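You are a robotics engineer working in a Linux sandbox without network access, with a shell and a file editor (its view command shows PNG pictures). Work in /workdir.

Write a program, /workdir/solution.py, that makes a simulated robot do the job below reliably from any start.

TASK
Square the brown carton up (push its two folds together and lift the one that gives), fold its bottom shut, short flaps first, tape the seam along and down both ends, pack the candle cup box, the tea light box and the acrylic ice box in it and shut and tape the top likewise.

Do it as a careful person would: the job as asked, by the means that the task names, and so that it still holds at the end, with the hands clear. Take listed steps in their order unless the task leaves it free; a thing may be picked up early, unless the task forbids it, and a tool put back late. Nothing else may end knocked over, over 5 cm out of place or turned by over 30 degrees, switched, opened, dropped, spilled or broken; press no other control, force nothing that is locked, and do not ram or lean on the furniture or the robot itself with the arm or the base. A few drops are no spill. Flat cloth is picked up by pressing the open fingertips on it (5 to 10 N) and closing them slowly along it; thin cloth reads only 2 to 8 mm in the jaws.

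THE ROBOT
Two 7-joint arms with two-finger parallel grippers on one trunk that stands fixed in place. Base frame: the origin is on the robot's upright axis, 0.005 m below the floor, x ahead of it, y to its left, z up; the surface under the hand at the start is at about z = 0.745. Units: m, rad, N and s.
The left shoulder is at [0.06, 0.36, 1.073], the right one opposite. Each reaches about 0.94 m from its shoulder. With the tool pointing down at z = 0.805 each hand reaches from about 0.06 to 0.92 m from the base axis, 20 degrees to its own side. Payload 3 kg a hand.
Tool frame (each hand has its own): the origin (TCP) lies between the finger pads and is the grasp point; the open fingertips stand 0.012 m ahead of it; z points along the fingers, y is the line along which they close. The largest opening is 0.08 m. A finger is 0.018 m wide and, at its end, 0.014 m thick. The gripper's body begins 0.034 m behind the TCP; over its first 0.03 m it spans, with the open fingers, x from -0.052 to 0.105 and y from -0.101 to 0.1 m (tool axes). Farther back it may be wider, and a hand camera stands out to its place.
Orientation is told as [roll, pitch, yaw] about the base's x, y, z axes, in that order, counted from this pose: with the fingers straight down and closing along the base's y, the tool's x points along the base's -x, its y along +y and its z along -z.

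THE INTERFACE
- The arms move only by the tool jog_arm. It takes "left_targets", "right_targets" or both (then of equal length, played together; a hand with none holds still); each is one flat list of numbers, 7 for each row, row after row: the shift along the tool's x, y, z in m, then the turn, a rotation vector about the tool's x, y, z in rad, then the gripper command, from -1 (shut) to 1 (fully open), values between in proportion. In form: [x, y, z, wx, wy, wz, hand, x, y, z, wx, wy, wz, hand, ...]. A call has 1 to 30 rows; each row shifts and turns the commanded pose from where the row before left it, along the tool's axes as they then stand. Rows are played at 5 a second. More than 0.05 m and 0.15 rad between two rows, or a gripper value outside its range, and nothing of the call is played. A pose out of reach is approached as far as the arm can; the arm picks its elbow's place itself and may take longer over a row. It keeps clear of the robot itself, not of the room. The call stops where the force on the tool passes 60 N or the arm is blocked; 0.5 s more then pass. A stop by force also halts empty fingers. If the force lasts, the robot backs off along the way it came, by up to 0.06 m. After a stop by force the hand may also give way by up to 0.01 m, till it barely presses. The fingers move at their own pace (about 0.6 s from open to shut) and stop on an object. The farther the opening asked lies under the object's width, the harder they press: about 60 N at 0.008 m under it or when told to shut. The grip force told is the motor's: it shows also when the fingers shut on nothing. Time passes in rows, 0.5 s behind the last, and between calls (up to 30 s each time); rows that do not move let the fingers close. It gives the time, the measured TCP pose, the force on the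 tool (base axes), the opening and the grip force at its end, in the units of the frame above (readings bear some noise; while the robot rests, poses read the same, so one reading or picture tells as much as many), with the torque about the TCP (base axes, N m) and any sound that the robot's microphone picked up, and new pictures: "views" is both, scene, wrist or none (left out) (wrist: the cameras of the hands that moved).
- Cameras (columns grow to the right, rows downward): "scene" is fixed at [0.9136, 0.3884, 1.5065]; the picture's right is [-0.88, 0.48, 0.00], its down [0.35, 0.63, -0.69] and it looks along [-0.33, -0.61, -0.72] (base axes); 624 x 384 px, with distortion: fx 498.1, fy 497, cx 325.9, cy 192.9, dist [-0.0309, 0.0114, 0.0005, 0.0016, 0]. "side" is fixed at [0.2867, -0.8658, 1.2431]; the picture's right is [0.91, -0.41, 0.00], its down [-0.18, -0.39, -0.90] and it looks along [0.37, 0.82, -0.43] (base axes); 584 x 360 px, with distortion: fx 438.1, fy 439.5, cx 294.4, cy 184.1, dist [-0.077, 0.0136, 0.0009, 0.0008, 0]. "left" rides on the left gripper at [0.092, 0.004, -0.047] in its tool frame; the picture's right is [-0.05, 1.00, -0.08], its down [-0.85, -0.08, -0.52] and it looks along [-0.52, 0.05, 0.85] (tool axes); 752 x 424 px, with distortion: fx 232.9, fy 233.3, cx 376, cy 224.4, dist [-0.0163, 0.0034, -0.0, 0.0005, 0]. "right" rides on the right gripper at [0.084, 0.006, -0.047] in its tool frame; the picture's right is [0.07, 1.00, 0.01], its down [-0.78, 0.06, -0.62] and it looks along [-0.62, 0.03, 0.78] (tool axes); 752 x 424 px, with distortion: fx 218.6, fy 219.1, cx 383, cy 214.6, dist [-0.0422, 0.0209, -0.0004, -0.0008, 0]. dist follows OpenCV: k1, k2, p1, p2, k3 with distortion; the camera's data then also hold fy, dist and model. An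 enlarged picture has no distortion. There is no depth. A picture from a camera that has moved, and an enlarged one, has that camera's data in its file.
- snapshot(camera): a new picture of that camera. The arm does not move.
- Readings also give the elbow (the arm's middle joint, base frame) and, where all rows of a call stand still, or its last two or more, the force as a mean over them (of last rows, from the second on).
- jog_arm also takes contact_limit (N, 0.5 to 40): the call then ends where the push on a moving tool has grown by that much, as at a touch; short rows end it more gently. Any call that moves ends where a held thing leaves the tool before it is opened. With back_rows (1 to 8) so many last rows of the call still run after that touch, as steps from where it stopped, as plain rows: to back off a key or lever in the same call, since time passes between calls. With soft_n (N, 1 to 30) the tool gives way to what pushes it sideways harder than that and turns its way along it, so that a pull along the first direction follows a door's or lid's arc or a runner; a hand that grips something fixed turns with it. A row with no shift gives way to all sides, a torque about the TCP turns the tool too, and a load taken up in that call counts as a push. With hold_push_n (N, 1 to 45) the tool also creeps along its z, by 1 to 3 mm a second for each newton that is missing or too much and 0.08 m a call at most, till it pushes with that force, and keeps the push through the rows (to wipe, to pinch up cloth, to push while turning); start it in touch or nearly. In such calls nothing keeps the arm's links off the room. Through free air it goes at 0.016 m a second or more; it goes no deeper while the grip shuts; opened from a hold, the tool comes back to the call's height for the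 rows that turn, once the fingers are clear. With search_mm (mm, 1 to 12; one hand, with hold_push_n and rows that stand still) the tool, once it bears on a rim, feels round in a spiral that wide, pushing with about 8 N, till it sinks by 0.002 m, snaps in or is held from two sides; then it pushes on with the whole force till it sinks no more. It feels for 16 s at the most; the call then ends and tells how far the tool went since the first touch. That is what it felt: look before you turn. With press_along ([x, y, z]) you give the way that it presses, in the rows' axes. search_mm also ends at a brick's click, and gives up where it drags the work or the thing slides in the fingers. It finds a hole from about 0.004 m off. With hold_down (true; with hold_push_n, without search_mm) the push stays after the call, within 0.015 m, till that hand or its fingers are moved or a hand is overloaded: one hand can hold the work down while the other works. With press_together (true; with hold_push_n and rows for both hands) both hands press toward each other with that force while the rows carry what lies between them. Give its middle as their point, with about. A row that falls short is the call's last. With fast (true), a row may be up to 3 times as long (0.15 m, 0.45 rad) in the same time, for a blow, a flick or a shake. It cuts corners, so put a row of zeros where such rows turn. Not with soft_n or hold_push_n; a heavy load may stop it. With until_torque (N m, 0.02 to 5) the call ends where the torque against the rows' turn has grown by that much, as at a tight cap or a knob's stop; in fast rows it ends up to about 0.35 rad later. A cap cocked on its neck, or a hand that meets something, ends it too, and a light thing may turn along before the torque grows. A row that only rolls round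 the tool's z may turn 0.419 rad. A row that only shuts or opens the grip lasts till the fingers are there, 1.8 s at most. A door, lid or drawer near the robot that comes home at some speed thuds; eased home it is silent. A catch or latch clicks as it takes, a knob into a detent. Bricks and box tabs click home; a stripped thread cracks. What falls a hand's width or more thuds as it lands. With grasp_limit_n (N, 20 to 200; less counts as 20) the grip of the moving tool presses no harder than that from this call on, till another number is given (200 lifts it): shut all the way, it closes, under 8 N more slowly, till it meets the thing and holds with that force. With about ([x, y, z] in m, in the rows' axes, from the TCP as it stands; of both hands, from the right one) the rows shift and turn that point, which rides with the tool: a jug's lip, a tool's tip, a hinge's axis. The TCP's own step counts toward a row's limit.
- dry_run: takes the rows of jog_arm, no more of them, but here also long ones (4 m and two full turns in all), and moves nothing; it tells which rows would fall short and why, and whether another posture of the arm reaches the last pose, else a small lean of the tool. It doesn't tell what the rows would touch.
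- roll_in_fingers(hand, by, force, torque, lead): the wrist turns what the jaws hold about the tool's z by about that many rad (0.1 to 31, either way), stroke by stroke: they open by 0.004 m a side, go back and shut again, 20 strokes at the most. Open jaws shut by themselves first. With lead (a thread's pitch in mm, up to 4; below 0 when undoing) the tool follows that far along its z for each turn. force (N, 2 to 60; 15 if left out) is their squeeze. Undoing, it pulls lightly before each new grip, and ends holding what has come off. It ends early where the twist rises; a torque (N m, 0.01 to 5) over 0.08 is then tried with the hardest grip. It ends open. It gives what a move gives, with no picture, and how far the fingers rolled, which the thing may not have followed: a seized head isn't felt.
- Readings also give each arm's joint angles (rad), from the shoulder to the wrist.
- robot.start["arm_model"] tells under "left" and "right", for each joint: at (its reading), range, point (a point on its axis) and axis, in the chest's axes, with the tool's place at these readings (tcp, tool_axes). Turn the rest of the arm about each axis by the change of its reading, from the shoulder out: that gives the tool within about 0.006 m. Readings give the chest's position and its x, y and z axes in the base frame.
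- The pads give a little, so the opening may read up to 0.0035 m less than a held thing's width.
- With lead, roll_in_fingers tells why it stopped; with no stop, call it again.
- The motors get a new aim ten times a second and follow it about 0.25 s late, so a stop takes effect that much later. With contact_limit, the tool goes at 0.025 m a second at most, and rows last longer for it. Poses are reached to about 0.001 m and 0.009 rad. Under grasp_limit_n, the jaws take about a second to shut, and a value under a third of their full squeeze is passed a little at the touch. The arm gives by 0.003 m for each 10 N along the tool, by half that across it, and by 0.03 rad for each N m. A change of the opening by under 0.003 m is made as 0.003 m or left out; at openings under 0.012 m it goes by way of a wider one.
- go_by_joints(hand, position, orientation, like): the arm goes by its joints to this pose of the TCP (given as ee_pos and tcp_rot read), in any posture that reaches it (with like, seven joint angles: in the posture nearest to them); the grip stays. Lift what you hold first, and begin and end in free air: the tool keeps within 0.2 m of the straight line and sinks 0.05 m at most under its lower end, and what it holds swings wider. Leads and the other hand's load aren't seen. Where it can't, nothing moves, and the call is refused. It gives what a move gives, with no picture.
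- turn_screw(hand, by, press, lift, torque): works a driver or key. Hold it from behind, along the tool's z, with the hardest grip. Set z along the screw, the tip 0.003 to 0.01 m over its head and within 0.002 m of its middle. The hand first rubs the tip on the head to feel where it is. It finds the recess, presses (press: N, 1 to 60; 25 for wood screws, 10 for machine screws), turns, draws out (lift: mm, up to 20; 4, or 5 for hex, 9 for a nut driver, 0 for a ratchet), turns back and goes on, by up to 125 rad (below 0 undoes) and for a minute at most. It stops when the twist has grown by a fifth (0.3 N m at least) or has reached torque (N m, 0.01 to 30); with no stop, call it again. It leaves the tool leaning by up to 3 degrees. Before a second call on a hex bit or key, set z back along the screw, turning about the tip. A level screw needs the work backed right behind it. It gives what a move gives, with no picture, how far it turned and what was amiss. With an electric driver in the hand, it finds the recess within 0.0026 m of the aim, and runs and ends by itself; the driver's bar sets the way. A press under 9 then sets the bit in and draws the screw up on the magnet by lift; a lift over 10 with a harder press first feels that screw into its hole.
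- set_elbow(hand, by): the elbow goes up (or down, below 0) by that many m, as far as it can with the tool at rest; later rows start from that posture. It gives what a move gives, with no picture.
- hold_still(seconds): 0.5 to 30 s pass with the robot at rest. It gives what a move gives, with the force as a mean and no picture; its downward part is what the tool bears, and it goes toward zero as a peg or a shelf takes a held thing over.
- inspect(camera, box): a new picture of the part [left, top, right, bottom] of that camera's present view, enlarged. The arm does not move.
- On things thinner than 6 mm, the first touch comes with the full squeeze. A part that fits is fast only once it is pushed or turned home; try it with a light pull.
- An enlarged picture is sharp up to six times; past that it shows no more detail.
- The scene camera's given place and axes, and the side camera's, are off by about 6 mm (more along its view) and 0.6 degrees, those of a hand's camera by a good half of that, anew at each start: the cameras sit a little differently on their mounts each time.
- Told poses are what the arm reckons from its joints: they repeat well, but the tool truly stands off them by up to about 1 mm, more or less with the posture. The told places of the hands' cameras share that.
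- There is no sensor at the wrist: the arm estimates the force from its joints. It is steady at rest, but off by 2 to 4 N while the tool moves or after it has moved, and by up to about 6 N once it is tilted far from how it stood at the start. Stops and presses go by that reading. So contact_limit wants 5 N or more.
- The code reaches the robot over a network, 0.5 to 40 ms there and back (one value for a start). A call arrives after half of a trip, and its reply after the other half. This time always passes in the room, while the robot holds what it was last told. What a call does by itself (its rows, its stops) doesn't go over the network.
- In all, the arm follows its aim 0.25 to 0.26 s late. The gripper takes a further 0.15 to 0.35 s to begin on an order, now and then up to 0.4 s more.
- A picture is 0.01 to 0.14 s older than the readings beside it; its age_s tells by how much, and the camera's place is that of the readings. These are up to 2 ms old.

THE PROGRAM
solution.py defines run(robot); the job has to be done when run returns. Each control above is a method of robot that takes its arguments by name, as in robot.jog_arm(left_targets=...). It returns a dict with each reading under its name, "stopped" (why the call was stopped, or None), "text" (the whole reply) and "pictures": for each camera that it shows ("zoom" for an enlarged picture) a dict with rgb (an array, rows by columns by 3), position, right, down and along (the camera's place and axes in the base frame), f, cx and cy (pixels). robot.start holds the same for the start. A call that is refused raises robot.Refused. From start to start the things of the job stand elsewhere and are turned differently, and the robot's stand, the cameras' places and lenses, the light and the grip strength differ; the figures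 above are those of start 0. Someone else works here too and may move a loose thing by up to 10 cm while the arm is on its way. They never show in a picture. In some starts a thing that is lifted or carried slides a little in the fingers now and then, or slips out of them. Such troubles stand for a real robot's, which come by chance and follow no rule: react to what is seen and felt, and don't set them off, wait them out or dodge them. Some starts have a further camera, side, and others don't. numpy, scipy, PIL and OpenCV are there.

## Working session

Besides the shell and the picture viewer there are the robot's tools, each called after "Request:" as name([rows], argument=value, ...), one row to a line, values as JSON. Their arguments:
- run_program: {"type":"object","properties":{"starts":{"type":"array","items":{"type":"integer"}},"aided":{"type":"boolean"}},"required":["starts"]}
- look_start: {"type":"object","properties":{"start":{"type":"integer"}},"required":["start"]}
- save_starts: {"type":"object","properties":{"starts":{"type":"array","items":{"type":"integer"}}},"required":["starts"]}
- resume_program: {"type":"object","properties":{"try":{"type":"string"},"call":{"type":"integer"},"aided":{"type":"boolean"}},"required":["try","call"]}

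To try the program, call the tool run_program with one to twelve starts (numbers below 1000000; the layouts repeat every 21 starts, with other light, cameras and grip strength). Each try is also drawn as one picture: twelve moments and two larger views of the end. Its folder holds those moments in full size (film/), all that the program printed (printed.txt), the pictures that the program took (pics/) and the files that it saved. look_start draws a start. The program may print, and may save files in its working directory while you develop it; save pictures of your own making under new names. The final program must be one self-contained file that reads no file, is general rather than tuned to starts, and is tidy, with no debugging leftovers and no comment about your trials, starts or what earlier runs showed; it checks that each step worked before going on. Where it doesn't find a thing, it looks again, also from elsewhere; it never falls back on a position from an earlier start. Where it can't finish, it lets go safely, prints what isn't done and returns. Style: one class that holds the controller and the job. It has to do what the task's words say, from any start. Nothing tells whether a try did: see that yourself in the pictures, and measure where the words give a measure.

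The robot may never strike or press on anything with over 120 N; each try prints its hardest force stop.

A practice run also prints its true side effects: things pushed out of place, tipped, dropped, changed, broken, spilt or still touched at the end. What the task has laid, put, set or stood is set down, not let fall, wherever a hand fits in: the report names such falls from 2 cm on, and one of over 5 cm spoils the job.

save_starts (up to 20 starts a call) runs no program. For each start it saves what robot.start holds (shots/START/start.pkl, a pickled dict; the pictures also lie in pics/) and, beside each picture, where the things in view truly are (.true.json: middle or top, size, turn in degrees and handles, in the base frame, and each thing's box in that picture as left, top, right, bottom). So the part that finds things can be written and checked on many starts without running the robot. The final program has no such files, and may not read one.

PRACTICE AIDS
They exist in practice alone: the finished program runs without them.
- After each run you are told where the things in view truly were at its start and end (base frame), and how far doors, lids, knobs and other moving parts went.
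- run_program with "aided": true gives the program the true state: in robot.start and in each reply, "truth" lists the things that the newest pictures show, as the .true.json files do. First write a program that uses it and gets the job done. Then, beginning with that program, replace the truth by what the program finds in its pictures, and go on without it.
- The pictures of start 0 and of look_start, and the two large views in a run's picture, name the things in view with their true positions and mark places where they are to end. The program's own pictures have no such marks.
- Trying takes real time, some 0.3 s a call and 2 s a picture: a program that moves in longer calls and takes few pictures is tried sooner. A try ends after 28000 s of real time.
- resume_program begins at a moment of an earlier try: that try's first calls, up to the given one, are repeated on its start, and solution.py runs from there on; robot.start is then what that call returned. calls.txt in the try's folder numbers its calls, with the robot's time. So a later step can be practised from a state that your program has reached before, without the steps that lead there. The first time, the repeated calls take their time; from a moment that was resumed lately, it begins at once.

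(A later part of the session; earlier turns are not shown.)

Request:
run_program(starts=[124,125,126,127,128,130,131,132,134,139,143,144])

```text
start 124: the program ran to its end; ended at 1375 s after 513 calls; force stops 0; side effects: none; picture: runs/125_start124/film.png
truly, at the start (base frame, m): brown carton middle [0.398, -0.128, 0.735], turned -89.0 degrees; candle cup box middle [0.542, 0.036, 0.754], turned 70.0 degrees; brown carton inside top [0.353, -0.129, 0.804], turned -89.0 degrees; tea light box middle [0.46, 0.14, 0.752], turned -47.0 degrees; acrylic ice box middle [0.694, 0.088, 0.753], turned -102.0 degrees; brown carton right top flap middle [0.482, -0.289, 0.737], turned to -0.0 degrees (shut 90.0, open 0.0); brown carton back top flap middle [0.486, -0.261, 0.743], turned to 0.0 degrees (shut 90.0, open 0.0); red tape gun middle [0.479, -0.524, 0.762], turned -55.0 degrees; brown carton right wall middle [0.401, -0.291, 0.737], turned to 2.0 degrees (shut 90.0, open 0.0); brown carton back wall middle [0.4, -0.263, 0.743], turned to 178.0 degrees (shut 90.0, open 0.0); leaflet middle [0.794, -0.275, 0.866], turned -107.0 degrees; brown carton right bottom flap middle [0.32, -0.292, 0.737], turned to -0.0 degrees (shut 90.0, open 0.0); brown carton back bottom flap middle [0.315, -0.265, 0.743], turned to 0.0 degrees (shut 90.0, open 0.0); brown carton front top flap middle [0.483, -0.127, 0.735], turned to 0.0 degrees (shut 90.0, open 0.0); brown carton left top flap middle [0.478, -0.099, 0.741], turned to 0.0 degrees (shut 90.0, open 0.0); brown carton left wall middle [0.397, -0.101, 0.741], turned to 2.0 degrees (shut 90.0, open 0.0)
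truly, at the end (base frame, m): brown carton middle [0.522, -0.034, 0.785], turned -175.0 degrees; candle cup box middle [0.558, 0.038, 0.761], turned 96.0 degrees; brown carton inside top [0.516, 0.036, 0.741], turned -175.0 degrees; tea light box middle [0.474, 0.033, 0.759], turned 94.0 degrees; acrylic ice box middle [0.54, 0.038, 0.802], turned -85.0 degrees; red tape gun middle [0.477, -0.521, 0.762], turned -56.0 degrees
truly, parts that move: brown carton right top flap turns from 90 (shut) to 0 (open) degrees: -0 at the start, -54.3 to 91.7 on the way, 90 at the end; brown carton back top flap turns from 90 (shut) to 0 (open) degrees: 0 at the start, -54.3 to 90.4 on the way, 90.4 at the end; brown carton right wall turns from 90 (shut) to 0 (open) degrees: 2 at the start, 2 to 135 on the way, 89.7 at the end; brown carton back wall turns from 90 (shut) to 0 (open) degrees: 178 at the start, 45 to 178 on the way, 90.3 at the end; brown carton right bottom flap turns from 90 (shut) to 0 (open) degrees: -0 at the start, -25 to 116 on the way, 89.7 at the end; brown carton back bottom flap turns from 90 (shut) to 0 (open) degrees: 0 at the start, -24.9 to 90.3 on the way, 90 at the end; brown carton front top flap turns from 90 (shut) to 0 (open) degrees: 0 at the start, -53.7 to 90.3 on the way, 90.3 at the end; brown carton left top flap turns from 90 (shut) to 0 (open) degrees: 0 at the start, -54.3 to 95.7 on the way, 90 at the end
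The carton is packed, shut and taped.

start 125: the program ran to its end; ended at 1582 s after 590 calls; force stops 0; side effects: none; picture: runs/125_start125/film.png
truly, at the start (base frame, m): brown carton middle [0.649, -0.271, 0.749], turned -33.0 degrees; candle cup box middle [0.785, -0.097, 0.768], turned 63.0 degrees; brown carton inside top [0.625, -0.309, 0.818], turned -33.0 degrees; tea light box middle [0.602, 0.026, 0.766], turned -42.0 degrees; acrylic ice box middle [0.423, -0.028, 0.767], turned 81.0 degrees; brown carton left bottom flap middle [0.582, -0.324, 0.755], turned to 0.0 degrees (shut 90.0, open 0.0); brown carton front bottom flap middle [0.603, -0.343, 0.749], turned to 0.0 degrees (shut 90.0, open 0.0); brown carton left wall middle [0.626, -0.256, 0.755], turned to 2.0 degrees (shut 90.0, open 0.0); brown carton back bottom flap middle [0.715, -0.417, 0.758], turned to 0.0 degrees (shut 90.0, open 0.0); brown carton right bottom flap middle [0.741, -0.428, 0.751], turned to -0.0 degrees (shut 90.0, open 0.0)
truly, at the end (base frame, m): brown carton middle [0.581, -0.096, 0.8], turned -179.0 degrees; candle cup box middle [0.622, -0.034, 0.775], turned 90.0 degrees; brown carton inside top [0.58, -0.027, 0.755], turned -179.0 degrees; tea light box middle [0.542, -0.034, 0.773], turned -88.0 degrees; acrylic ice box middle [0.605, -0.037, 0.816], turned -89.0 degrees
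truly, parts that move: brown carton left bottom flap turns from 90 (shut) to 0 (open) degrees: 0 at the start, -25.9 to 115.2 on the way, 89.7 at the end; brown carton front bottom flap turns from 90 (shut) to 0 (open) degrees: 0 at the start, -0.6 to 90.4 on the way, 90 at the end; brown carton left wall turns from 90 (shut) to 0 (open) degrees: 2 at the start, 2 to 135 on the way, 89.3 at the end; brown carton back bottom flap turns from 90 (shut) to 0 (open) degrees: 0 at the start, -29.6 to 90.3 on the way, 90 at the end; brown carton right bottom flap turns from 90 (shut) to 0 (open) degrees: -0 at the start, -24.2 to 117.5 on the way, 89.7 at the end; brown carton back wall turns from 90 (shut) to 0 (open) degrees: 178 at the start, 45 to 178 on the way, 90.7 at the end; brown carton back top flap turns from 90 (shut) to 0 (open) degrees: 0 at the start, -55 to 90.3 on the way, 90.3 at the end; brown carton right wall turns from 90 (shut) to 0 (open) degrees: 2 at the start, 2 to 135 on the way, 89.3 at the end
Trouble: the candle cup box has been moved
Trouble: stopped in row 4 (right hand): the held thing left the tool; the commanded pose is now the measured one
The carton is packed, shut and taped.

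start 126: the program ran to its end; ended at 1315 s after 498 calls; force stops 0; side effects: none; picture: runs/125_start126/film.png
truly, at the start (base frame, m): brown carton middle [0.578, -0.151, 0.747], turned -114.0 degrees; candle cup box middle [0.765, 0.006, 0.766], turned -137.0 degrees; brown carton inside top [0.537, -0.133, 0.816], turned -114.0 degrees; tea light box middle [0.529, 0.085, 0.764], turned 107.0 degrees; acrylic ice box middle [0.431, 0.057, 0.765], turned -87.0 degrees; brown carton back bottom flap middle [0.445, -0.241, 0.755], turned to 0.0 degrees (shut 90.0, open 0.0); brown carton back wall middle [0.523, -0.275, 0.755], turned to 178.0 degrees (shut 90.0, open 0.0); brown carton right bottom flap middle [0.438, -0.267, 0.749], turned to -0.0 degrees (shut 90.0, open 0.0); brown carton right wall middle [0.512, -0.3, 0.749], turned to 2.0 degrees (shut 90.0, open 0.0); brown carton front bottom flap middle [0.5, -0.117, 0.747], turned to 0.0 degrees (shut 90.0, open 0.0); brown carton left bottom flap middle [0.514, -0.093, 0.753], turned to 0.0 degrees (shut 90.0, open 0.0); brown carton left wall middle [0.589, -0.126, 0.753], turned to 2.0 degrees (shut 90.0, open 0.0); brown carton back top flap middle [0.601, -0.309, 0.755], turned to 0.0 degrees (shut 90.0, open 0.0); brown carton right top flap middle [0.587, -0.333, 0.749], turned to -0.0 degrees (shut 90.0, open 0.0); brown carton front top flap middle [0.655, -0.185, 0.747], turned to 0.0 degrees (shut 90.0, open 0.0); brown carton left top flap middle [0.663, -0.158, 0.753], turned to 0.0 degrees (shut 90.0, open 0.0)
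truly, at the end (base frame, m): brown carton middle [0.568, -0.086, 0.797], turned -180.0 degrees; candle cup box middle [0.608, -0.015, 0.773], turned 92.0 degrees; brown carton inside top [0.568, -0.017, 0.753], turned -180.0 degrees; tea light box middle [0.526, -0.019, 0.771], turned -86.0 degrees; acrylic ice box middle [0.591, -0.013, 0.814], turned 92.0 degrees; red tape gun middle [0.657, -0.468, 0.774], turned 61.0 degrees
truly, parts that move: brown carton back bottom flap turns from 90 (shut) to 0 (open) degrees: 0 at the start, -24.8 to 90.3 on the way, 90 at the end; brown carton back wall turns from 90 (shut) to 0 (open) degrees: 178 at the start, 45.8 to 178 on the way, 91.5 at the end; brown carton right bottom flap turns from 90 (shut) to 0 (open) degrees: -0 at the start, -23 to 114 on the way, 89.7 at the end; brown carton right wall turns from 90 (shut) to 0 (open) degrees: 2 at the start, 2 to 134.2 on the way, 88.5 at the end; brown carton front bottom flap turns from 90 (shut) to 0 (open) degrees: 0 at the start, -0.3 to 90.4 on the way, 90 at the end; brown carton left bottom flap turns from 90 (shut) to 0 (open) degrees: 0 at the start, -27.8 to 116 on the way, 89.7 at the end; brown carton left wall turns from 90 (shut) to 0 (open) degrees: 2 at the start, 2 to 134.2 on the way, 88.5 at the end; brown carton back top flap turns from 90 (shut) to 0 (open) degrees: 0 at the start, -53.8 to 90.1 on the way, 90.1 at the end
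The carton is packed, shut and taped.

start 127: the program ran to its end; ended at 1349 s after 503 calls; force stops 0; side effects: none; picture: runs/125_start127/film.png
truly, at the start (base frame, m): brown carton middle [0.579, -0.194, 0.749], turned -60.0 degrees; candle cup box middle [0.466, -0.067, 0.769], turned 30.0 degrees; brown carton inside top [0.54, -0.216, 0.819], turned -60.0 degrees; tea light box middle [0.59, 0.057, 0.767], turned 138.0 degrees; acrylic ice box middle [0.683, -0.035, 0.768], turned 132.0 degrees; brown carton left bottom flap middle [0.495, -0.211, 0.756], turned to 0.0 degrees (shut 90.0, open 0.0); brown carton front bottom flap middle [0.505, -0.237, 0.749], turned to 0.0 degrees (shut 90.0, open 0.0); brown carton back bottom flap middle [0.574, -0.353, 0.758], turned to 0.0 degrees (shut 90.0, open 0.0); brown carton right bottom flap middle [0.591, -0.375, 0.752], turned to -0.0 degrees (shut 90.0, open 0.0); brown carton left wall middle [0.565, -0.17, 0.756], turned to 2.0 degrees (shut 90.0, open 0.0); brown carton back wall middle [0.647, -0.31, 0.758], turned to 178.0 degrees (shut 90.0, open 0.0); brown carton right wall middle [0.661, -0.334, 0.752], turned to 2.0 degrees (shut 90.0, open 0.0); brown carton left top flap middle [0.635, -0.129, 0.756], turned to 0.0 degrees (shut 90.0, open 0.0); brown carton front top flap middle [0.652, -0.151, 0.749], turned to 0.0 degrees (shut 90.0, open 0.0); brown carton back top flap middle [0.72, -0.267, 0.758], turned to 0.0 degrees (shut 90.0, open 0.0); brown carton right top flap middle [0.731, -0.293, 0.752], turned to -0.0 degrees (shut 90.0, open 0.0)
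truly, at the end (base frame, m): brown carton middle [0.578, -0.102, 0.8], turned 180.0 degrees; candle cup box middle [0.618, -0.035, 0.776], turned 91.0 degrees; brown carton inside top [0.578, -0.032, 0.755], turned 180.0 degrees; tea light box middle [0.536, -0.035, 0.774], turned 88.0 degrees; acrylic ice box middle [0.603, -0.036, 0.817], turned 90.0 degrees
truly, parts that move: brown carton left bottom flap turns from 90 (shut) to 0 (open) degrees: 0 at the start, -25.9 to 115.3 on the way, 89.7 at the end; brown carton front bottom flap turns from 90 (shut) to 0 (open) degrees: 0 at the start, -0.3 to 90.4 on the way, 90 at the end; brown carton back bottom flap turns from 90 (shut) to 0 (open) degrees: 0 at the start, -30.2 to 90.3 on the way, 90 at the end; brown carton right bottom flap turns from 90 (shut) to 0 (open) degrees: -0 at the start, -23.5 to 116 on the way, 89.7 at the end; brown carton left wall turns from 90 (shut) to 0 (open) degrees: 2 at the start, 2 to 134.8 on the way, 89.1 at the end; brown carton back wall turns from 90 (shut) to 0 (open) degrees: 178 at the start, 45.2 to 178 on the way, 90.9 at the end; brown carton right wall turns from 90 (shut) to 0 (open) degrees: 2 at the start, 2 to 134.8 on the way, 89.1 at the end; brown carton left top flap turns from 90 (shut) to 0 (open) degrees: 0 at the start, -54.5 to 92.6 on the way, 89.8 at the end
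The carton is packed, shut and taped.

start 128: the program ran to its end; ended at 1438 s after 543 calls; force stops 0; side effects: none; picture: runs/125_start128/film.png
truly, at the start (base frame, m): brown carton middle [0.657, -0.168, 0.742], turned -73.0 degrees; candle cup box middle [0.78, -0.039, 0.761], turned 122.0 degrees; brown carton inside top [0.614, -0.181, 0.811], turned -73.0 degrees; tea light box middle [0.46, -0.009, 0.759], turned 114.0 degrees; acrylic ice box middle [0.708, 0.13, 0.76], turned 111.0 degrees; brown carton back bottom flap middle [0.614, -0.322, 0.75], turned to 0.0 degrees (shut 90.0, open 0.0); brown carton right bottom flap middle [0.626, -0.347, 0.744], turned to -0.0 degrees (shut 90.0, open 0.0); brown carton front bottom flap middle [0.575, -0.193, 0.742], turned to 0.0 degrees (shut 90.0, open 0.0); brown carton left bottom flap middle [0.571, -0.165, 0.748], turned to 0.0 degrees (shut 90.0, open 0.0); brown carton back wall middle [0.696, -0.298, 0.75], turned to 178.0 degrees (shut 90.0, open 0.0); brown carton right wall middle [0.704, -0.324, 0.744], turned to 2.0 degrees (shut 90.0, open 0.0); brown carton left wall middle [0.649, -0.142, 0.748], turned to 2.0 degrees (shut 90.0, open 0.0); brown carton back top flap middle [0.777, -0.273, 0.75], turned to 0.0 degrees (shut 90.0, open 0.0); brown carton right top flap middle [0.781, -0.301, 0.744], turned to -0.0 degrees (shut 90.0, open 0.0); brown carton front top flap middle [0.738, -0.144, 0.742], turned to 0.0 degrees (shut 90.0, open 0.0); brown carton left top flap middle [0.727, -0.119, 0.748], turned to 0.0 degrees (shut 90.0, open 0.0)
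truly, at the end (base frame, m): brown carton middle [0.613, -0.083, 0.792], turned 180.0 degrees; candle cup box middle [0.651, -0.02, 0.768], turned -91.0 degrees; brown carton inside top [0.613, -0.014, 0.748], turned 180.0 degrees; tea light box middle [0.574, -0.018, 0.766], turned -89.0 degrees; acrylic ice box middle [0.64, -0.028, 0.809], turned 91.0 degrees
truly, parts that move: brown carton back bottom flap turns from 90 (shut) to 0 (open) degrees: 0 at the start, -29 to 90.3 on the way, 90 at the end; brown carton right bottom flap turns from 90 (shut) to 0 (open) degrees: -0 at the start, -23 to 118.1 on the way, 89.7 at the end; brown carton front bottom flap turns from 90 (shut) to 0 (open) degrees: 0 at the start, -0.2 to 90.4 on the way, 90 at the end; brown carton left bottom flap turns from 90 (shut) to 0 (open) degrees: 0 at the start, -26.8 to 113.6 on the way, 89.7 at the end; brown carton back wall turns from 90 (shut) to 0 (open) degrees: 178 at the start, 45.3 to 178 on the way, 91.7 at the end; brown carton right wall turns from 90 (shut) to 0 (open) degrees: 2 at the start, 2 to 134.7 on the way, 88.3 at the end; brown carton left wall turns from 90 (shut) to 0 (open) degrees: 2 at the start, 2 to 134.7 on the way, 88.3 at the end; brown carton back top flap turns from 90 (shut) to 0 (open) degrees: 0 at the start, -54.5 to 90.2 on the way, 90.2 at the end
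The carton is packed, shut and taped.

start 130: the program ran to its end; ended at 1494 s after 571 calls; force stops 0; side effects: none; picture: runs/125_start130/film.png
truly, at the start (base frame, m): brown carton middle [0.67, -0.178, 0.747], turned -64.0 degrees; candle cup box middle [0.432, 0.028, 0.766], turned 99.0 degrees; brown carton inside top [0.63, -0.197, 0.816], turned -64.0 degrees; tea light box middle [0.557, 0.047, 0.764], turned -57.0 degrees; acrylic ice box middle [0.694, 0.132, 0.765], turned -83.0 degrees; brown carton front bottom flap middle [0.594, -0.215, 0.747], turned to 0.0 degrees (shut 90.0, open 0.0); brown carton left bottom flap middle [0.585, -0.189, 0.753], turned to 0.0 degrees (shut 90.0, open 0.0); brown carton back bottom flap middle [0.653, -0.336, 0.755], turned to 0.0 degrees (shut 90.0, open 0.0); brown carton right bottom flap middle [0.669, -0.359, 0.749], turned to -0.0 degrees (shut 90.0, open 0.0); brown carton left wall middle [0.658, -0.153, 0.753], turned to 2.0 degrees (shut 90.0, open 0.0); brown carton back wall middle [0.73, -0.299, 0.755], turned to 178.0 degrees (shut 90.0, open 0.0); brown carton right wall middle [0.742, -0.324, 0.749], turned to 2.0 degrees (shut 90.0, open 0.0); brown carton left top flap middle [0.731, -0.117, 0.753], turned to 0.0 degrees (shut 90.0, open 0.0); brown carton front top flap middle [0.747, -0.14, 0.747], turned to 0.0 degrees (shut 90.0, open 0.0); brown carton back top flap middle [0.806, -0.262, 0.755], turned to 0.0 degrees (shut 90.0, open 0.0); brown carton right top flap middle [0.815, -0.288, 0.749], turned to -0.0 degrees (shut 90.0, open 0.0)
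truly, at the end (base frame, m): brown carton middle [0.566, -0.087, 0.797], turned -180.0 degrees; candle cup box middle [0.603, -0.026, 0.773], turned 92.0 degrees; brown carton inside top [0.566, -0.018, 0.753], turned -180.0 degrees; tea light box middle [0.524, -0.022, 0.771], turned -87.0 degrees; acrylic ice box middle [0.59, -0.021, 0.814], turned 91.0 degrees; door lever middle [0.808, 0.718, 1.025], turned to -0.0 degrees (shut 0.0, open 40.0)
truly, parts that move: brown carton front bottom flap turns from 90 (shut) to 0 (open) degrees: 0 at the start, -0.3 to 90.4 on the way, 90 at the end; brown carton left bottom flap turns from 90 (shut) to 0 (open) degrees: 0 at the start, -25.7 to 114.5 on the way, 89.7 at the end; brown carton back bottom flap turns from 90 (shut) to 0 (open) degrees: 0 at the start, -24.7 to 90.3 on the way, 90 at the end; brown carton right bottom flap turns from 90 (shut) to 0 (open) degrees: -0 at the start, -23.8 to 113.3 on the way, 89.7 at the end; brown carton left wall turns from 90 (shut) to 0 (open) degrees: 2 at the start, 2 to 135 on the way, 88.4 at the end; brown carton back wall turns from 90 (shut) to 0 (open) degrees: 178 at the start, 45 to 178 on the way, 91.6 at the end; brown carton right wall turns from 90 (shut) to 0 (open) degrees: 2 at the start, 2 to 135 on the way, 88.4 at the end; brown carton left top flap turns from 90 (shut) to 0 (open) degrees: 0 at the start, -53.7 to 91.6 on the way, 89.9 at the end
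The carton is packed, shut and taped.

start 131: the program ran to its end; ended at 1364 s after 511 calls; force stops 0; side effects: none; picture: runs/125_start131/film.png
truly, at the start (base frame, m): brown carton middle [0.639, -0.043, 0.751], turned -63.0 degrees; candle cup box middle [0.43, 0.059, 0.77], turned -71.0 degrees; brown carton inside top [0.599, -0.064, 0.82], turned -63.0 degrees; tea light box middle [0.501, 0.238, 0.768], turned 143.0 degrees; acrylic ice box middle [0.615, 0.154, 0.769], turned 2.0 degrees; brown carton back bottom flap middle [0.625, -0.202, 0.76], turned to 0.0 degrees (shut 90.0, open 0.0); brown carton front bottom flap middle [0.563, -0.082, 0.751], turned to 0.0 degrees (shut 90.0, open 0.0); brown carton left bottom flap middle [0.554, -0.056, 0.758], turned to 0.0 degrees (shut 90.0, open 0.0); brown carton right bottom flap middle [0.641, -0.225, 0.754], turned to -0.0 degrees (shut 90.0, open 0.0); brown carton back wall middle [0.701, -0.163, 0.76], turned to 178.0 degrees (shut 90.0, open 0.0); brown carton left wall middle [0.626, -0.019, 0.758], turned to 2.0 degrees (shut 90.0, open 0.0); brown carton right wall middle [0.714, -0.188, 0.754], turned to 2.0 degrees (shut 90.0, open 0.0); brown carton back top flap middle [0.776, -0.124, 0.76], turned to 0.0 degrees (shut 90.0, open 0.0); brown carton left top flap middle [0.698, 0.019, 0.758], turned to 0.0 degrees (shut 90.0, open 0.0); brown carton front top flap middle [0.714, -0.004, 0.751], turned to 0.0 degrees (shut 90.0, open 0.0); brown carton right top flap middle [0.786, -0.15, 0.754], turned to -0.0 degrees (shut 90.0, open 0.0)
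truly, at the end (base frame, m): brown carton middle [0.565, -0.071, 0.802], turned -180.0 degrees; candle cup box middle [0.606, -0.011, 0.778], turned -89.0 degrees; brown carton inside top [0.565, -0.002, 0.757], turned -180.0 degrees; tea light box middle [0.522, -0.009, 0.776], turned -88.0 degrees; acrylic ice box middle [0.588, -0.011, 0.818], turned -89.0 degrees; door lever middle [0.686, 0.846, 1.03], turned to -0.0 degrees (shut 0.0, open 40.0)
truly, parts that move: brown carton back bottom flap turns from 90 (shut) to 0 (open) degrees: 0 at the start, -28.2 to 90.3 on the way, 90 at the end; brown carton front bottom flap turns from 90 (shut) to 0 (open) degrees: 0 at the start, -0.2 to 90.4 on the way, 90 at the end; brown carton left bottom flap turns from 90 (shut) to 0 (open) degrees: 0 at the start, -26.1 to 114.6 on the way, 89.7 at the end; brown carton right bottom flap turns from 90 (shut) to 0 (open) degrees: -0 at the start, -23.1 to 114.6 on the way, 89.7 at the end; brown carton back wall turns from 90 (shut) to 0 (open) degrees: 178 at the start, 45 to 178 on the way, 90.9 at the end; brown carton left wall turns from 90 (shut) to 0 (open) degrees: 2 at the start, 2 to 135 on the way, 89.1 at the end; brown carton right wall turns from 90 (shut) to 0 (open) degrees: 2 at the start, 2 to 135 on the way, 89.1 at the end; brown carton back top flap turns from 90 (shut) to 0 (open) degrees: 0 at the start, -54.7 to 90.4 on the way, 90.3 at the end
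The carton is packed, shut and taped.

start 132: the program ran to its end; ended at 1448 s after 537 calls; force stops 0; side effects: none; picture: runs/125_start132/film.png
truly, at the start (base frame, m): brown carton middle [0.605, -0.138, 0.734], turned -36.0 degrees; candle cup box middle [0.533, 0.09, 0.753], turned 37.0 degrees; brown carton inside top [0.579, -0.174, 0.803], turned -36.0 degrees; tea light box middle [0.478, -0.012, 0.751], turned 136.0 degrees; acrylic ice box middle [0.624, 0.16, 0.752], turned 144.0 degrees; brown carton front bottom flap middle [0.555, -0.206, 0.734], turned to 0.0 degrees (shut 90.0, open 0.0); brown carton left bottom flap middle [0.535, -0.187, 0.741], turned to 0.0 degrees (shut 90.0, open 0.0); brown carton back bottom flap middle [0.664, -0.286, 0.743], turned to 0.0 degrees (shut 90.0, open 0.0); leaflet middle [0.9, 0.114, 0.865], turned -67.0 degrees; brown carton right bottom flap middle [0.689, -0.299, 0.737], turned to -0.0 degrees (shut 90.0, open 0.0); brown carton left wall middle [0.583, -0.121, 0.741], turned to 2.0 degrees (shut 90.0, open 0.0); brown carton back wall middle [0.714, -0.217, 0.743], turned to 178.0 degrees (shut 90.0, open 0.0); brown carton left top flap middle [0.631, -0.056, 0.741], turned to 0.0 degrees (shut 90.0, open 0.0); brown carton front top flap middle [0.655, -0.069, 0.734], turned to 0.0 degrees (shut 90.0, open 0.0); brown carton back top flap middle [0.765, -0.148, 0.743], turned to 0.0 degrees (shut 90.0, open 0.0)
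truly, at the end (base frame, m): brown carton middle [0.567, -0.087, 0.785], turned -178.0 degrees; candle cup box middle [0.606, -0.014, 0.761], turned 92.0 degrees; brown carton inside top [0.565, -0.018, 0.74], turned -178.0 degrees; tea light box middle [0.526, -0.022, 0.759], turned -87.0 degrees; acrylic ice box middle [0.591, -0.015, 0.801], turned 93.0 degrees; door lever middle [0.778, 0.694, 1.013], turned to -0.0 degrees (shut 0.0, open 40.0); door middle [0.614, 0.932, 0.992], turned to 0.0 degrees (shut 0.0, open 100.0)
truly, parts that move: brown carton front bottom flap turns from 90 (shut) to 0 (open) degrees: 0 at the start, -0.2 to 90.4 on the way, 90 at the end; brown carton left bottom flap turns from 90 (shut) to 0 (open) degrees: 0 at the start, -23.2 to 115.3 on the way, 89.7 at the end; brown carton back bottom flap turns from 90 (shut) to 0 (open) degrees: 0 at the start, -26 to 90.3 on the way, 90 at the end; brown carton right bottom flap turns from 90 (shut) to 0 (open) degrees: -0 at the start, -26.5 to 113.7 on the way, 89.7 at the end; brown carton left wall turns from 90 (shut) to 0 (open) degrees: 2 at the start, 2 to 134.7 on the way, 89 at the end; brown carton back wall turns from 90 (shut) to 0 (open) degrees: 178 at the start, 45.3 to 178 on the way, 91 at the end; brown carton left top flap turns from 90 (shut) to 0 (open) degrees: 0 at the start, -53.4 to 91.3 on the way, 89.8 at the end; brown carton front top flap turns from 90 (shut) to 0 (open) degrees: 0 at the start, -52.9 to 90 on the way, 89.9 at the end
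The carton is packed, shut and taped.

start 134: the program ran to its end; ended at 1628 s after 614 calls; force stops 0; side effects: none; picture: runs/125_start134/film.png
truly, at the start (base frame, m): brown carton middle [0.636, -0.215, 0.737], turned -44.0 degrees; candle cup box middle [0.482, -0.029, 0.756], turned -85.0 degrees; brown carton inside top [0.605, -0.247, 0.806], turned -44.0 degrees; tea light box middle [0.668, 0.029, 0.754], turned 157.0 degrees; acrylic ice box middle [0.658, 0.188, 0.755], turned -68.0 degrees; brown carton left bottom flap middle [0.56, -0.254, 0.743], turned to 0.0 degrees (shut 90.0, open 0.0); brown carton front bottom flap middle [0.577, -0.276, 0.737], turned to 0.0 degrees (shut 90.0, open 0.0); brown carton back bottom flap middle [0.674, -0.37, 0.745], turned to 0.0 degrees (shut 90.0, open 0.0); brown carton right bottom flap middle [0.697, -0.386, 0.739], turned to -0.0 degrees (shut 90.0, open 0.0); brown carton left wall middle [0.616, -0.196, 0.743], turned to 2.0 degrees (shut 90.0, open 0.0); brown carton back wall middle [0.733, -0.308, 0.745], turned to 178.0 degrees (shut 90.0, open 0.0); brown carton right wall middle [0.754, -0.328, 0.739], turned to 2.0 degrees (shut 90.0, open 0.0); brown carton left top flap middle [0.673, -0.137, 0.743], turned to 0.0 degrees (shut 90.0, open 0.0); brown carton front top flap middle [0.695, -0.154, 0.737], turned to 0.0 degrees (shut 90.0, open 0.0)
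truly, at the end (base frame, m): brown carton middle [0.534, -0.07, 0.787], turned -180.0 degrees; candle cup box middle [0.575, -0.01, 0.763], turned -88.0 degrees; brown carton inside top [0.534, -0.001, 0.743], turned -180.0 degrees; tea light box middle [0.494, -0.008, 0.761], turned -89.0 degrees; acrylic ice box middle [0.558, -0.007, 0.804], turned 91.0 degrees; door lever middle [0.724, 0.751, 1.015], turned to -0.0 degrees (shut 0.0, open 40.0); door middle [0.522, 0.958, 0.994], turned to 0.0 degrees (shut 0.0, open 100.0)
truly, parts that move: brown carton left bottom flap turns from 90 (shut) to 0 (open) degrees: 0 at the start, -22.9 to 116.6 on the way, 89.7 at the end; brown carton front bottom flap turns from 90 (shut) to 0 (open) degrees: 0 at the start, -0.2 to 90.4 on the way, 90 at the end; brown carton back bottom flap turns from 90 (shut) to 0 (open) degrees: 0 at the start, -21 to 90.3 on the way, 90 at the end; brown carton right bottom flap turns from 90 (shut) to 0 (open) degrees: -0 at the start, -25.3 to 114.2 on the way, 89.7 at the end; brown carton left wall turns from 90 (shut) to 0 (open) degrees: 2 at the start, 2 to 135 on the way, 89.4 at the end; brown carton back wall turns from 90 (shut) to 0 (open) degrees: 178 at the start, 45 to 178 on the way, 90.6 at the end; brown carton right wall turns from 90 (shut) to 0 (open) degrees: 2 at the start, 2 to 135 on the way, 89.4 at the end; brown carton left top flap turns from 90 (shut) to 0 (open) degrees: 0 at the start, -54.2 to 92.5 on the way, 90 at the end
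Trouble: the tea light box has been moved
The carton is packed, shut and taped.

start 139: the program ran to its end; ended at 1463 s after 552 calls; force stops 1, the hardest at 66 N; side effects: none; picture: runs/125_start139/film.png
truly, at the start (base frame, m): brown carton middle [0.564, -0.093, 0.742], turned -14.0 degrees; candle cup box middle [0.702, 0.075, 0.762], turned 83.0 degrees; brown carton inside top [0.553, -0.136, 0.812], turned -14.0 degrees; tea light box middle [0.631, 0.121, 0.76], turned -104.0 degrees; acrylic ice box middle [0.488, 0.17, 0.761], turned 55.0 degrees; red tape gun middle [0.541, -0.353, 0.77], turned 57.0 degrees; brown carton back bottom flap middle [0.674, -0.209, 0.751], turned to 0.0 degrees (shut 90.0, open 0.0); brown carton right bottom flap middle [0.702, -0.212, 0.745], turned to -0.0 degrees (shut 90.0, open 0.0); brown carton front bottom flap middle [0.543, -0.175, 0.742], turned to 0.0 degrees (shut 90.0, open 0.0); brown carton left bottom flap middle [0.517, -0.165, 0.749], turned to 0.0 degrees (shut 90.0, open 0.0); brown carton back wall middle [0.695, -0.126, 0.751], turned to 178.0 degrees (shut 90.0, open 0.0); brown carton left wall middle [0.537, -0.086, 0.749], turned to 2.0 degrees (shut 90.0, open 0.0); brown carton back top flap middle [0.716, -0.044, 0.751], turned to 0.0 degrees (shut 90.0, open 0.0); brown carton front top flap middle [0.585, -0.01, 0.742], turned to 0.0 degrees (shut 90.0, open 0.0); brown carton left top flap middle [0.557, -0.007, 0.749], turned to 0.0 degrees (shut 90.0, open 0.0); leaflet middle [0.971, -0.206, 0.873], turned -108.0 degrees
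truly, at the end (base frame, m): brown carton middle [0.61, -0.088, 0.793], turned 180.0 degrees; candle cup box middle [0.644, -0.023, 0.769], turned -89.0 degrees; brown carton inside top [0.61, -0.018, 0.748], turned 180.0 degrees; tea light box middle [0.576, -0.021, 0.767], turned 93.0 degrees; acrylic ice box middle [0.634, -0.022, 0.81], turned -90.0 degrees
truly, parts that move: brown carton back bottom flap turns from 90 (shut) to 0 (open) degrees: 0 at the start, -26.3 to 90.3 on the way, 90 at the end; brown carton right bottom flap turns from 90 (shut) to 0 (open) degrees: -0 at the start, -24.9 to 117.8 on the way, 89.7 at the end; brown carton front bottom flap turns from 90 (shut) to 0 (open) degrees: 0 at the start, -0.3 to 90.4 on the way, 90 at the end; brown carton left bottom flap turns from 90 (shut) to 0 (open) degrees: 0 at the start, -23.8 to 116.1 on the way, 89.7 at the end; brown carton back wall turns from 90 (shut) to 0 (open) degrees: 178 at the start, 45.7 to 178 on the way, 92 at the end; brown carton left wall turns from 90 (shut) to 0 (open) degrees: 2 at the start, 2 to 134.3 on the way, 88 at the end; brown carton back top flap turns from 90 (shut) to 0 (open) degrees: 0 at the start, -55 to 90.2 on the way, 90.2 at the end; brown carton front top flap turns from 90 (shut) to 0 (open) degrees: 0 at the start, -53.7 to 90.3 on the way, 90.1 at the end
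Trouble: stopped in row 5 (left hand): the force on the tool passed its limit at 66 N (the readings are from after the stop); the commanded pose is now the measured one
Trouble: stopped in row 8 (right hand): the held thing left the tool; the commanded pose is now the measured one
Trouble: the tape gun is not to be seen
Trouble: the tape gun is not to be seen
Trouble: the tape gun is not to be seen
Trouble: the tape gun is not to be seen
Stopped (the tape gun is not to be seen). Not done: taping the top, and all that follows it.

start 143: the program ran to its end; ended at 1799 s after 711 calls; force stops 0; side effects: none; picture: runs/125_start143/film.png
truly, at the start (base frame, m): brown carton middle [0.54, -0.169, 0.732], turned -156.0 degrees; candle cup box middle [0.588, 0.131, 0.752], turned -18.0 degrees; brown carton inside top [0.522, -0.129, 0.802], turned -156.0 degrees; tea light box middle [0.403, 0.076, 0.75], turned 114.0 degrees; acrylic ice box middle [0.646, 0.025, 0.751], turned 23.0 degrees; brown carton back top flap middle [0.451, -0.302, 0.741], turned to 0.0 degrees (shut 90.0, open 0.0); brown carton right top flap middle [0.424, -0.309, 0.735], turned to -0.0 degrees (shut 90.0, open 0.0); red tape gun middle [0.491, -0.492, 0.76], turned 54.0 degrees; brown carton front top flap middle [0.574, -0.247, 0.732], turned to 0.0 degrees (shut 90.0, open 0.0); brown carton back wall middle [0.416, -0.224, 0.741], turned to 178.0 degrees (shut 90.0, open 0.0); brown carton left top flap middle [0.598, -0.233, 0.739], turned to 0.0 degrees (shut 90.0, open 0.0); brown carton right wall middle [0.391, -0.235, 0.735], turned to 2.0 degrees (shut 90.0, open 0.0); brown carton left wall middle [0.565, -0.158, 0.739], turned to 2.0 degrees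 (shut 90.0, open 0.0); brown carton left bottom flap middle [0.532, -0.084, 0.739], turned to 0.0 degrees (shut 90.0, open 0.0); brown carton back bottom flap middle [0.382, -0.146, 0.741], turned to 0.0 degrees (shut 90.0, open 0.0); brown carton right bottom flap middle [0.358, -0.161, 0.735], turned to -0.0 degrees (shut 90.0, open 0.0)
truly, at the end (base frame, m): brown carton middle [0.566, 0.09, 0.783], turned 0.0 degrees; candle cup box middle [0.608, 0.02, 0.759], turned 90.0 degrees; brown carton inside top [0.566, 0.021, 0.738], turned 0.0 degrees; tea light box middle [0.526, 0.021, 0.757], turned 90.0 degrees; acrylic ice box middle [0.592, 0.019, 0.8], turned -90.0 degrees; red tape gun middle [0.461, -0.624, 0.758], turned 104.0 degrees
truly, parts that move: brown carton back top flap turns from 90 (shut) to 0 (open) degrees: 0 at the start, -54 to 90.3 on the way, 90.2 at the end; brown carton right top flap turns from 90 (shut) to 0 (open) degrees: -0 at the start, -56.2 to 91.9 on the way, 90 at the end; brown carton front top flap turns from 90 (shut) to 0 (open) degrees: 0 at the start, -54.3 to 90.4 on the way, 90.4 at the end; brown carton back wall turns from 90 (shut) to 0 (open) degrees: 178 at the start, 45 to 178 on the way, 90.1 at the end; brown carton left top flap turns from 90 (shut) to 0 (open) degrees: 0 at the start, -54.3 to 93.1 on the way, 90 at the end; brown carton right wall turns from 90 (shut) to 0 (open) degrees: 2 at the start, 2 to 135 on the way, 89.9 at the end; brown carton left wall turns from 90 (shut) to 0 (open) degrees: 2 at the start, 2 to 135 on the way, 89.9 at the end; brown carton left bottom flap turns from 90 (shut) to 0 (open) degrees: 0 at the start, -27.5 to 116.5 on the way, 89.7 at the end
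Trouble: the tape does not lie along the seam and down both ends
Trouble: the roller does not meet the carton
Trouble: stopped in row 4 (right hand): the held thing left the tool; the commanded pose is now the measured one
Trouble: stopped in row 5 (right hand): the held thing left the tool; the commanded pose is now the measured one
Trouble: the tape gun is not to be seen
Trouble: the tape gun is not to be seen
Trouble: the tape gun is not to be seen
Trouble: the tape gun is not to be seen
Stopped (the tape gun is not to be seen). Not done: putting the tape gun back, and all that follows it.

start 144: the program ran to its end; ended at 1389 s after 521 calls; force stops 0; side effects: none; picture: runs/125_start144/film.png
truly, at the start (base frame, m): brown carton middle [0.468, -0.132, 0.737], turned -101.0 degrees; candle cup box middle [0.475, 0.135, 0.756], turned -91.0 degrees; brown carton inside top [0.424, -0.123, 0.806], turned -101.0 degrees; tea light box middle [0.348, 0.121, 0.754], turned 72.0 degrees; acrylic ice box middle [0.615, 0.145, 0.755], turned 53.0 degrees; brown carton back top flap middle [0.526, -0.28, 0.745], turned to 0.0 degrees (shut 90.0, open 0.0); red tape gun middle [0.46, -0.459, 0.764], turned 28.0 degrees; brown carton back wall middle [0.442, -0.264, 0.745], turned to 178.0 degrees (shut 90.0, open 0.0); brown carton right wall middle [0.437, -0.291, 0.739], turned to 2.0 degrees (shut 90.0, open 0.0); brown carton front top flap middle [0.552, -0.148, 0.737], turned to 0.0 degrees (shut 90.0, open 0.0); brown carton left top flap middle [0.553, -0.12, 0.743], turned to 0.0 degrees (shut 90.0, open 0.0); leaflet middle [0.818, -0.153, 0.868], turned -88.0 degrees; brown carton left wall middle [0.473, -0.105, 0.743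], turned to 2.0 degrees (shut 90.0, open 0.0); brown carton back bottom flap middle [0.359, -0.248, 0.745], turned to 0.0 degrees (shut 90.0, open 0.0); brown carton right bottom flap middle [0.357, -0.276, 0.739], turned to -0.0 degrees (shut 90.0, open 0.0); brown carton front bottom flap middle [0.385, -0.116, 0.737], turned to 0.0 degrees (shut 90.0, open 0.0)
truly, at the end (base frame, m): brown carton middle [0.483, 0.011, 0.787], turned -169.0 degrees; candle cup box middle [0.508, 0.086, 0.763], turned -79.0 degrees; tea light box middle [0.433, 0.071, 0.761], turned -79.0 degrees; acrylic ice box middle [0.495, 0.083, 0.804], turned 100.0 degrees; red tape gun middle [0.462, -0.459, 0.764], turned 28.0 degrees
truly, parts that move: brown carton back top flap turns from 90 (shut) to 0 (open) degrees: 0 at the start, -53.9 to 90.4 on the way, 90.4 at the end; brown carton back wall turns from 90 (shut) to 0 (open) degrees: 178 at the start, 45 to 178 on the way, 90.3 at the end; brown carton right wall turns from 90 (shut) to 0 (open) degrees: 2 at the start, 2 to 135 on the way, 89.7 at the end; brown carton front top flap turns from 90 (shut) to 0 (open) degrees: 0 at the start, -53.3 to 90.3 on the way, 90.3 at the end; brown carton left top flap turns from 90 (shut) to 0 (open) degrees: 0 at the start, -53.8 to 96.9 on the way, 90 at the end; brown carton left wall turns from 90 (shut) to 0 (open) degrees: 2 at the start, 2 to 135 on the way, 89.7 at the end; brown carton back bottom flap turns from 90 (shut) to 0 (open) degrees: 0 at the start, -11.5 to 90.4 on the way, 90 at the end; brown carton right bottom flap turns from 90 (shut) to 0 (open) degrees: -0 at the start, -23.9 to 114.5 on the way, 89.7 at the end
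Trouble: stopped in row 4 (right hand): the held thing left the tool; the commanded pose is now the measured one
The carton is packed, shut and taped.
```

View /workdir/runs/125_start139/film.png

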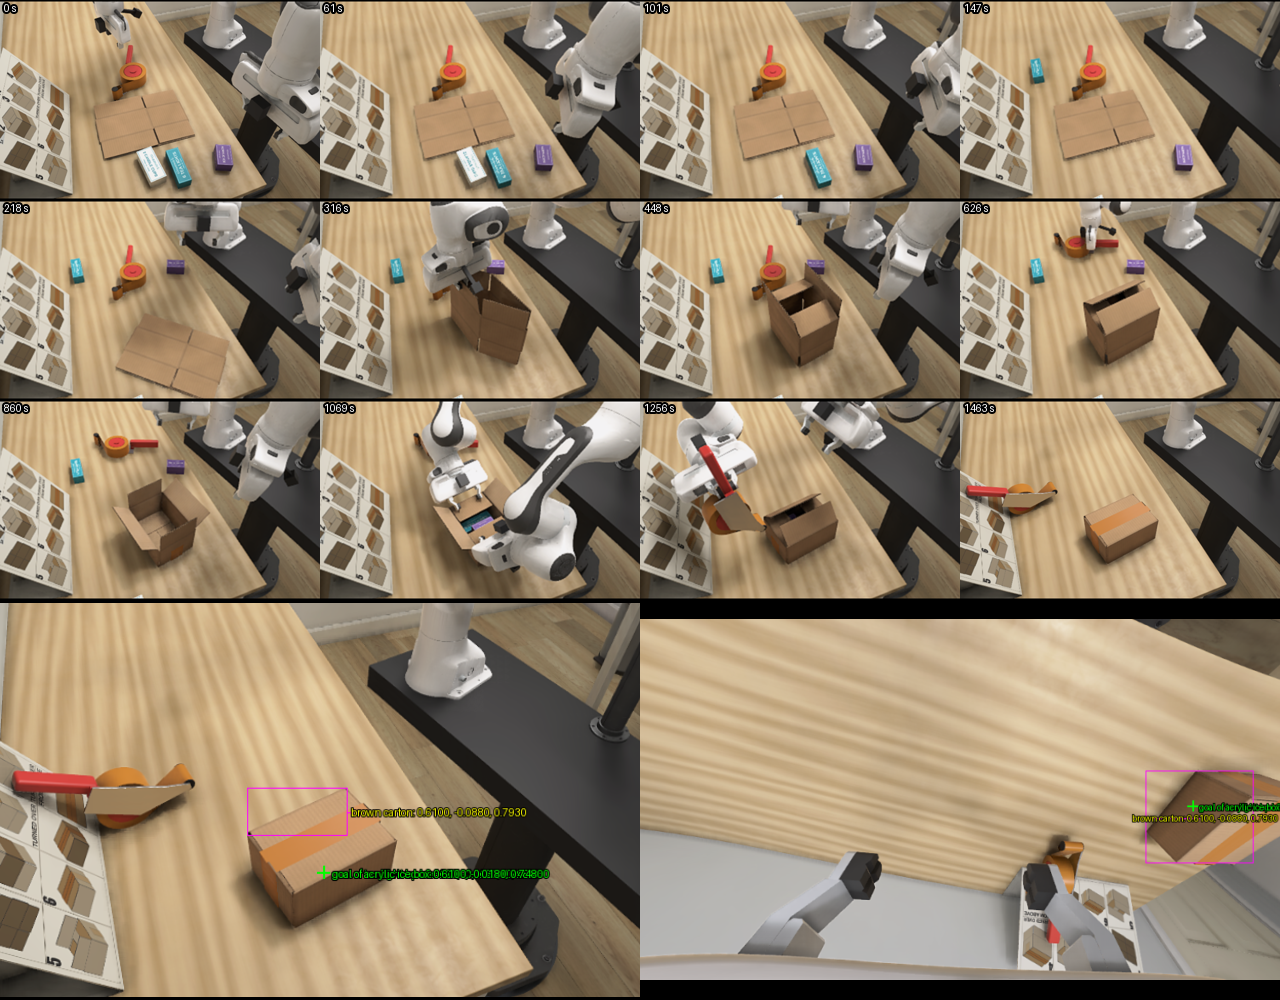

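View /workdir/runs/125_start143/film.png

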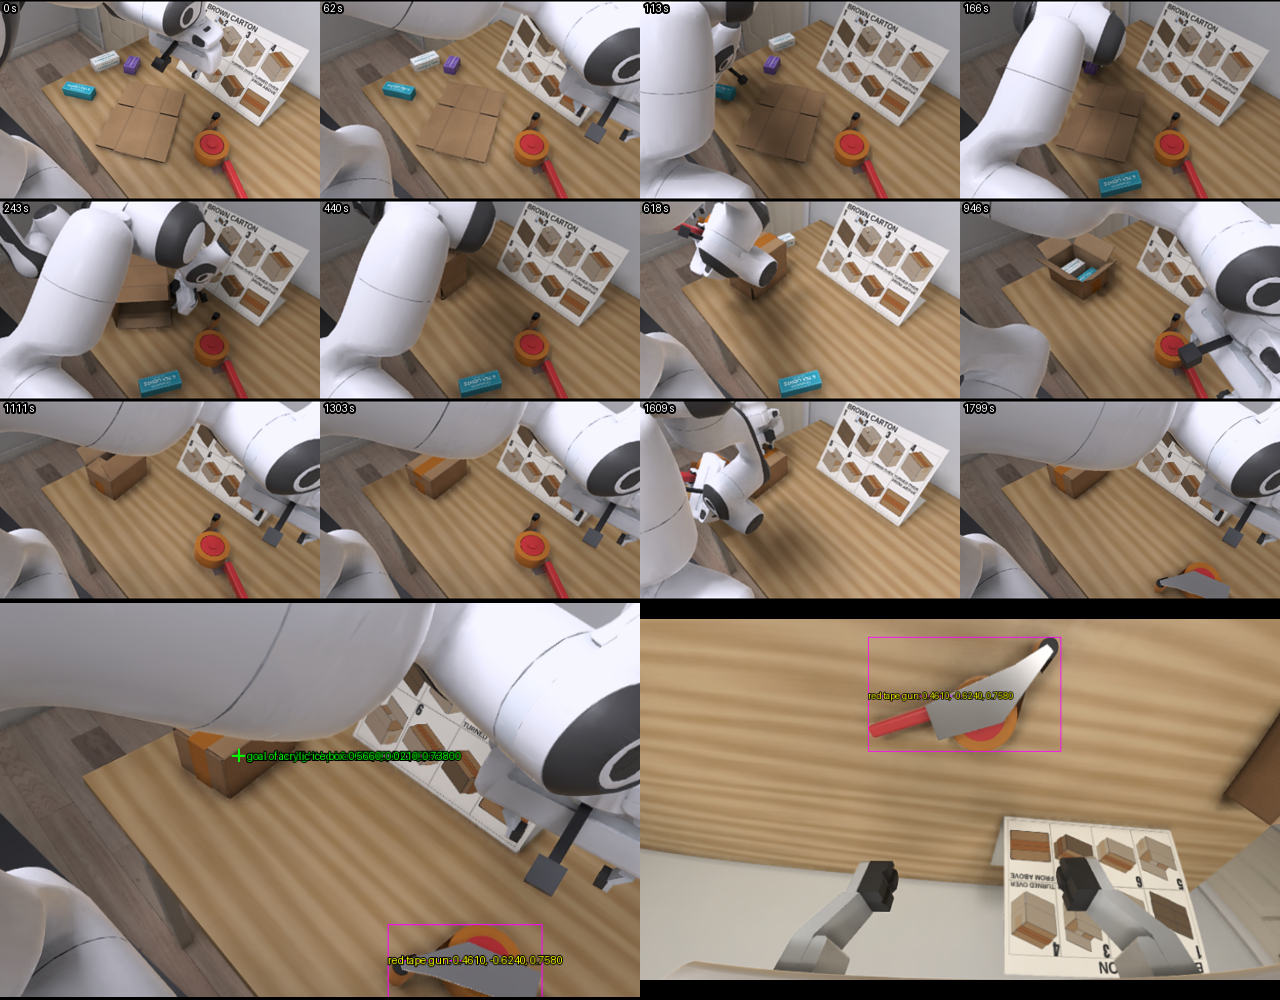

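```bash
cd /workdir && cat dev/where.py; python3 dev/where.py 125_start139 | tr '\n' ';' | cut -c1-5000; echo; sed -n '455,530p' runs/125_start139/calls.txt | awk '{printf "%s:%s ", $1,$2}'
```

```text
import sys,glob,json,os,numpy as np
for r in sys.argv[1:]:
    L=[(os.path.basename(f)[:-5],json.load(open(f))) for f in sorted(glob.glob('runs/%s/pics/*.json'%r))]
    print(r,' | '.join('%s %s'%(n[:5],' '.join('%.0f'%(100*x) for x in d['position'])) for n,d in L[10:]))
125_start139 010_l 67 10 120 | 010_r 67 -22 120 | 020_l 47 26 110 | 024_l 72 18 84 | 033_l 73 18 86 | 042_l 40 31 110 | 048_r 60 2 84 | 056_r 71 -58 85 | 066_l 26 36 110 | 071_r 43 10 88 | 079_r 30 -23 89 | 088_l 40 16 110 | 088_r 34 -29 110 | 092_l 60 -1 84 | 099_l 34 32 109 | 099_r 41 -13 110 | 101_l 45 30 85 | 101_r 77 -16 83 | 111_l 34 32 110 | 111_r 41 -13 110 | 113_l 34 32 110 | 113_r 41 -13 110 | 115_l 45 29 85 | 115_r 78 -16 83 | 128_l 34 32 110 | 128_r 41 -13 110 | 132_l 45 -0 98 | 144_l 42 21 110 | 144_r 40 -23 110 | 147_l 58 17 107 | 147_r 52 -5 108 | 164_l 42 21 110 | 164_r 40 -23 110 | 167_l 61 27 90 | 167_r 61 -31 89 | 174_l 42 21 110 | 174_r 40 -23 110 | 177_l 68 17 95 | 177_r 49 -1 104 | 192_l 42 21 110 | 192_r 40 -23 110 | 196_l 55 7 108 | 205_l 42 21 110 | 205_r 40 -23 110 | 209_l 61 24 90 | 209_r 52 -12 102 | 220_l 42 21 110 | 220_r 40 -23 110 | 224_r 24 -45 110 | 228_r 49 -47 87 | 233_r 37 -46 88 | 241_r 37 -46 87 | 249_l 47 -1 118 | 251_l 43 -1 102 | 298_r 38 -46 88 | 306_l 42 21 110 | 306_r 40 -23 110 | 309_r 80 -1 106 | 311_r 42 -2 106 | 313_l 61 21 105 | 313_r 61 -25 105 | 325_l 42 21 110 | 325_r 40 -23 110 | 327_l 52 12 99 | 327_r 53 -15 100 | 339_l 42 21 110 | 339_r 40 -23 110 | 342_l 51 7 101 | 351_l 42 21 110 | 351_r 40 -23 110 | 354_l 52 12 100 | 354_r 52 -16 100 | 365_l 42 21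 110 | 365_r 40 -23 110 | 368_l 58 31 110 | 372_l 91 15 90 | 379_l 54 -0 100 | 381_l 54 -0 100 | 388_l 42 21 110 | 388_r 40 -23 110 | 391_r 44 -50 110 | 395_r 72 -55 89 | 401_r 54 -3 100 | 403_r 54 -3 100 | 410_l 42 21 110 | 410_r 40 -23 110 | 413_r 28 -33 114 | 417_r 30 -22 88 | 423_r 52 1 98 | 425_r 52 1 98 | 433_l 42 21 110 | 433_r 40 -24 110 | 436_l 60 27 83 | 436_r 61 -31 83 | 444_l 42 21 110 | 444_r 40 -24 110 | 448_l 67 17 88 | 448_r 49 -2 98 | 465_l 42 21 110 | 465_r 40 -23 110 | 468_l 46 6 99 | 480_l 42 21 110 | 480_r 40 -23 110 | 483_l 61 24 83 | 483_r 52 -12 95 | 492_l 42 21 110 | 492_r 40 -24 110 | 495_r 21 -48 111 | 498_r 37 -46 87 | 505_l 47 -2 111 | 508_l 43 -2 95 | 559_l 42 21 110 | 559_r 40 -24 110 | 562_r 32 -41 110 | 564_r 41 -53 110 | 566_r 58 -31 115 | 571_l 42 21 110 | 571_r 40 -23 110 | 574_r 32 -41 110 | 577_r 41 -53 110 | 579_r 57 -31 115 | 584_l 42 21 110 | 584_r 40 -23 110 | 587_r 32 -41 110 | 589_r 41 -53 110 | 591_r 58 -31 115 | 597_l 42 21 110 | 597_r 40 -24 110 | 600_r 32 -41 110 | 602_r 41 -53 110 | 604_r 58 -31 115;

455:1259.8 456:1262.2 457:1263.3 458:1264.0 459:1265.9 460:1267.0 461:1268.8 462:1270.1 463:1271.2 464:1272.7 465:1274.2 466:1276.1 467:1277.2 468:1278.3 469:1279.5 470:1280.5 471:1282.3 472:1284.0 473:1285.7 474:1287.0 475:1290.5 476:1293.8 477:1296.5 478:1299.3 479:1302.0 480:1305.1 481:1307.0 482:1308.1 483:1309.0 484:1315.5 485:1316.2 486:1317.3 487:1318.5 488:1319.6 489:1321.1 490:1322.6 491:1323.7 492:1325.8 493:1327.5 494:1329.2 495:1331.1 496:1332.5 497:1336.8 498:1341.9 499:1344.6 500:1346.8 501:1348.7 502:1349.7 503:1353.5 504:1356.7 505:1357.8 506:1362.7 507:1364.8 508:1365.9 509:1368.7 510:1369.8 511:1373.7 512:1374.8 513:1376.8 514:1377.7 515:1380.6 516:1383.7 517:1384.8 518:1389.6 519:1391.8 520:1392.9 521:1395.6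 522:1396.7 523:1400.3 524:1401.4 525:1403.5 526:1404.4 527:1407.3 528:1410.4 529:1411.5 530:1416.4 
```

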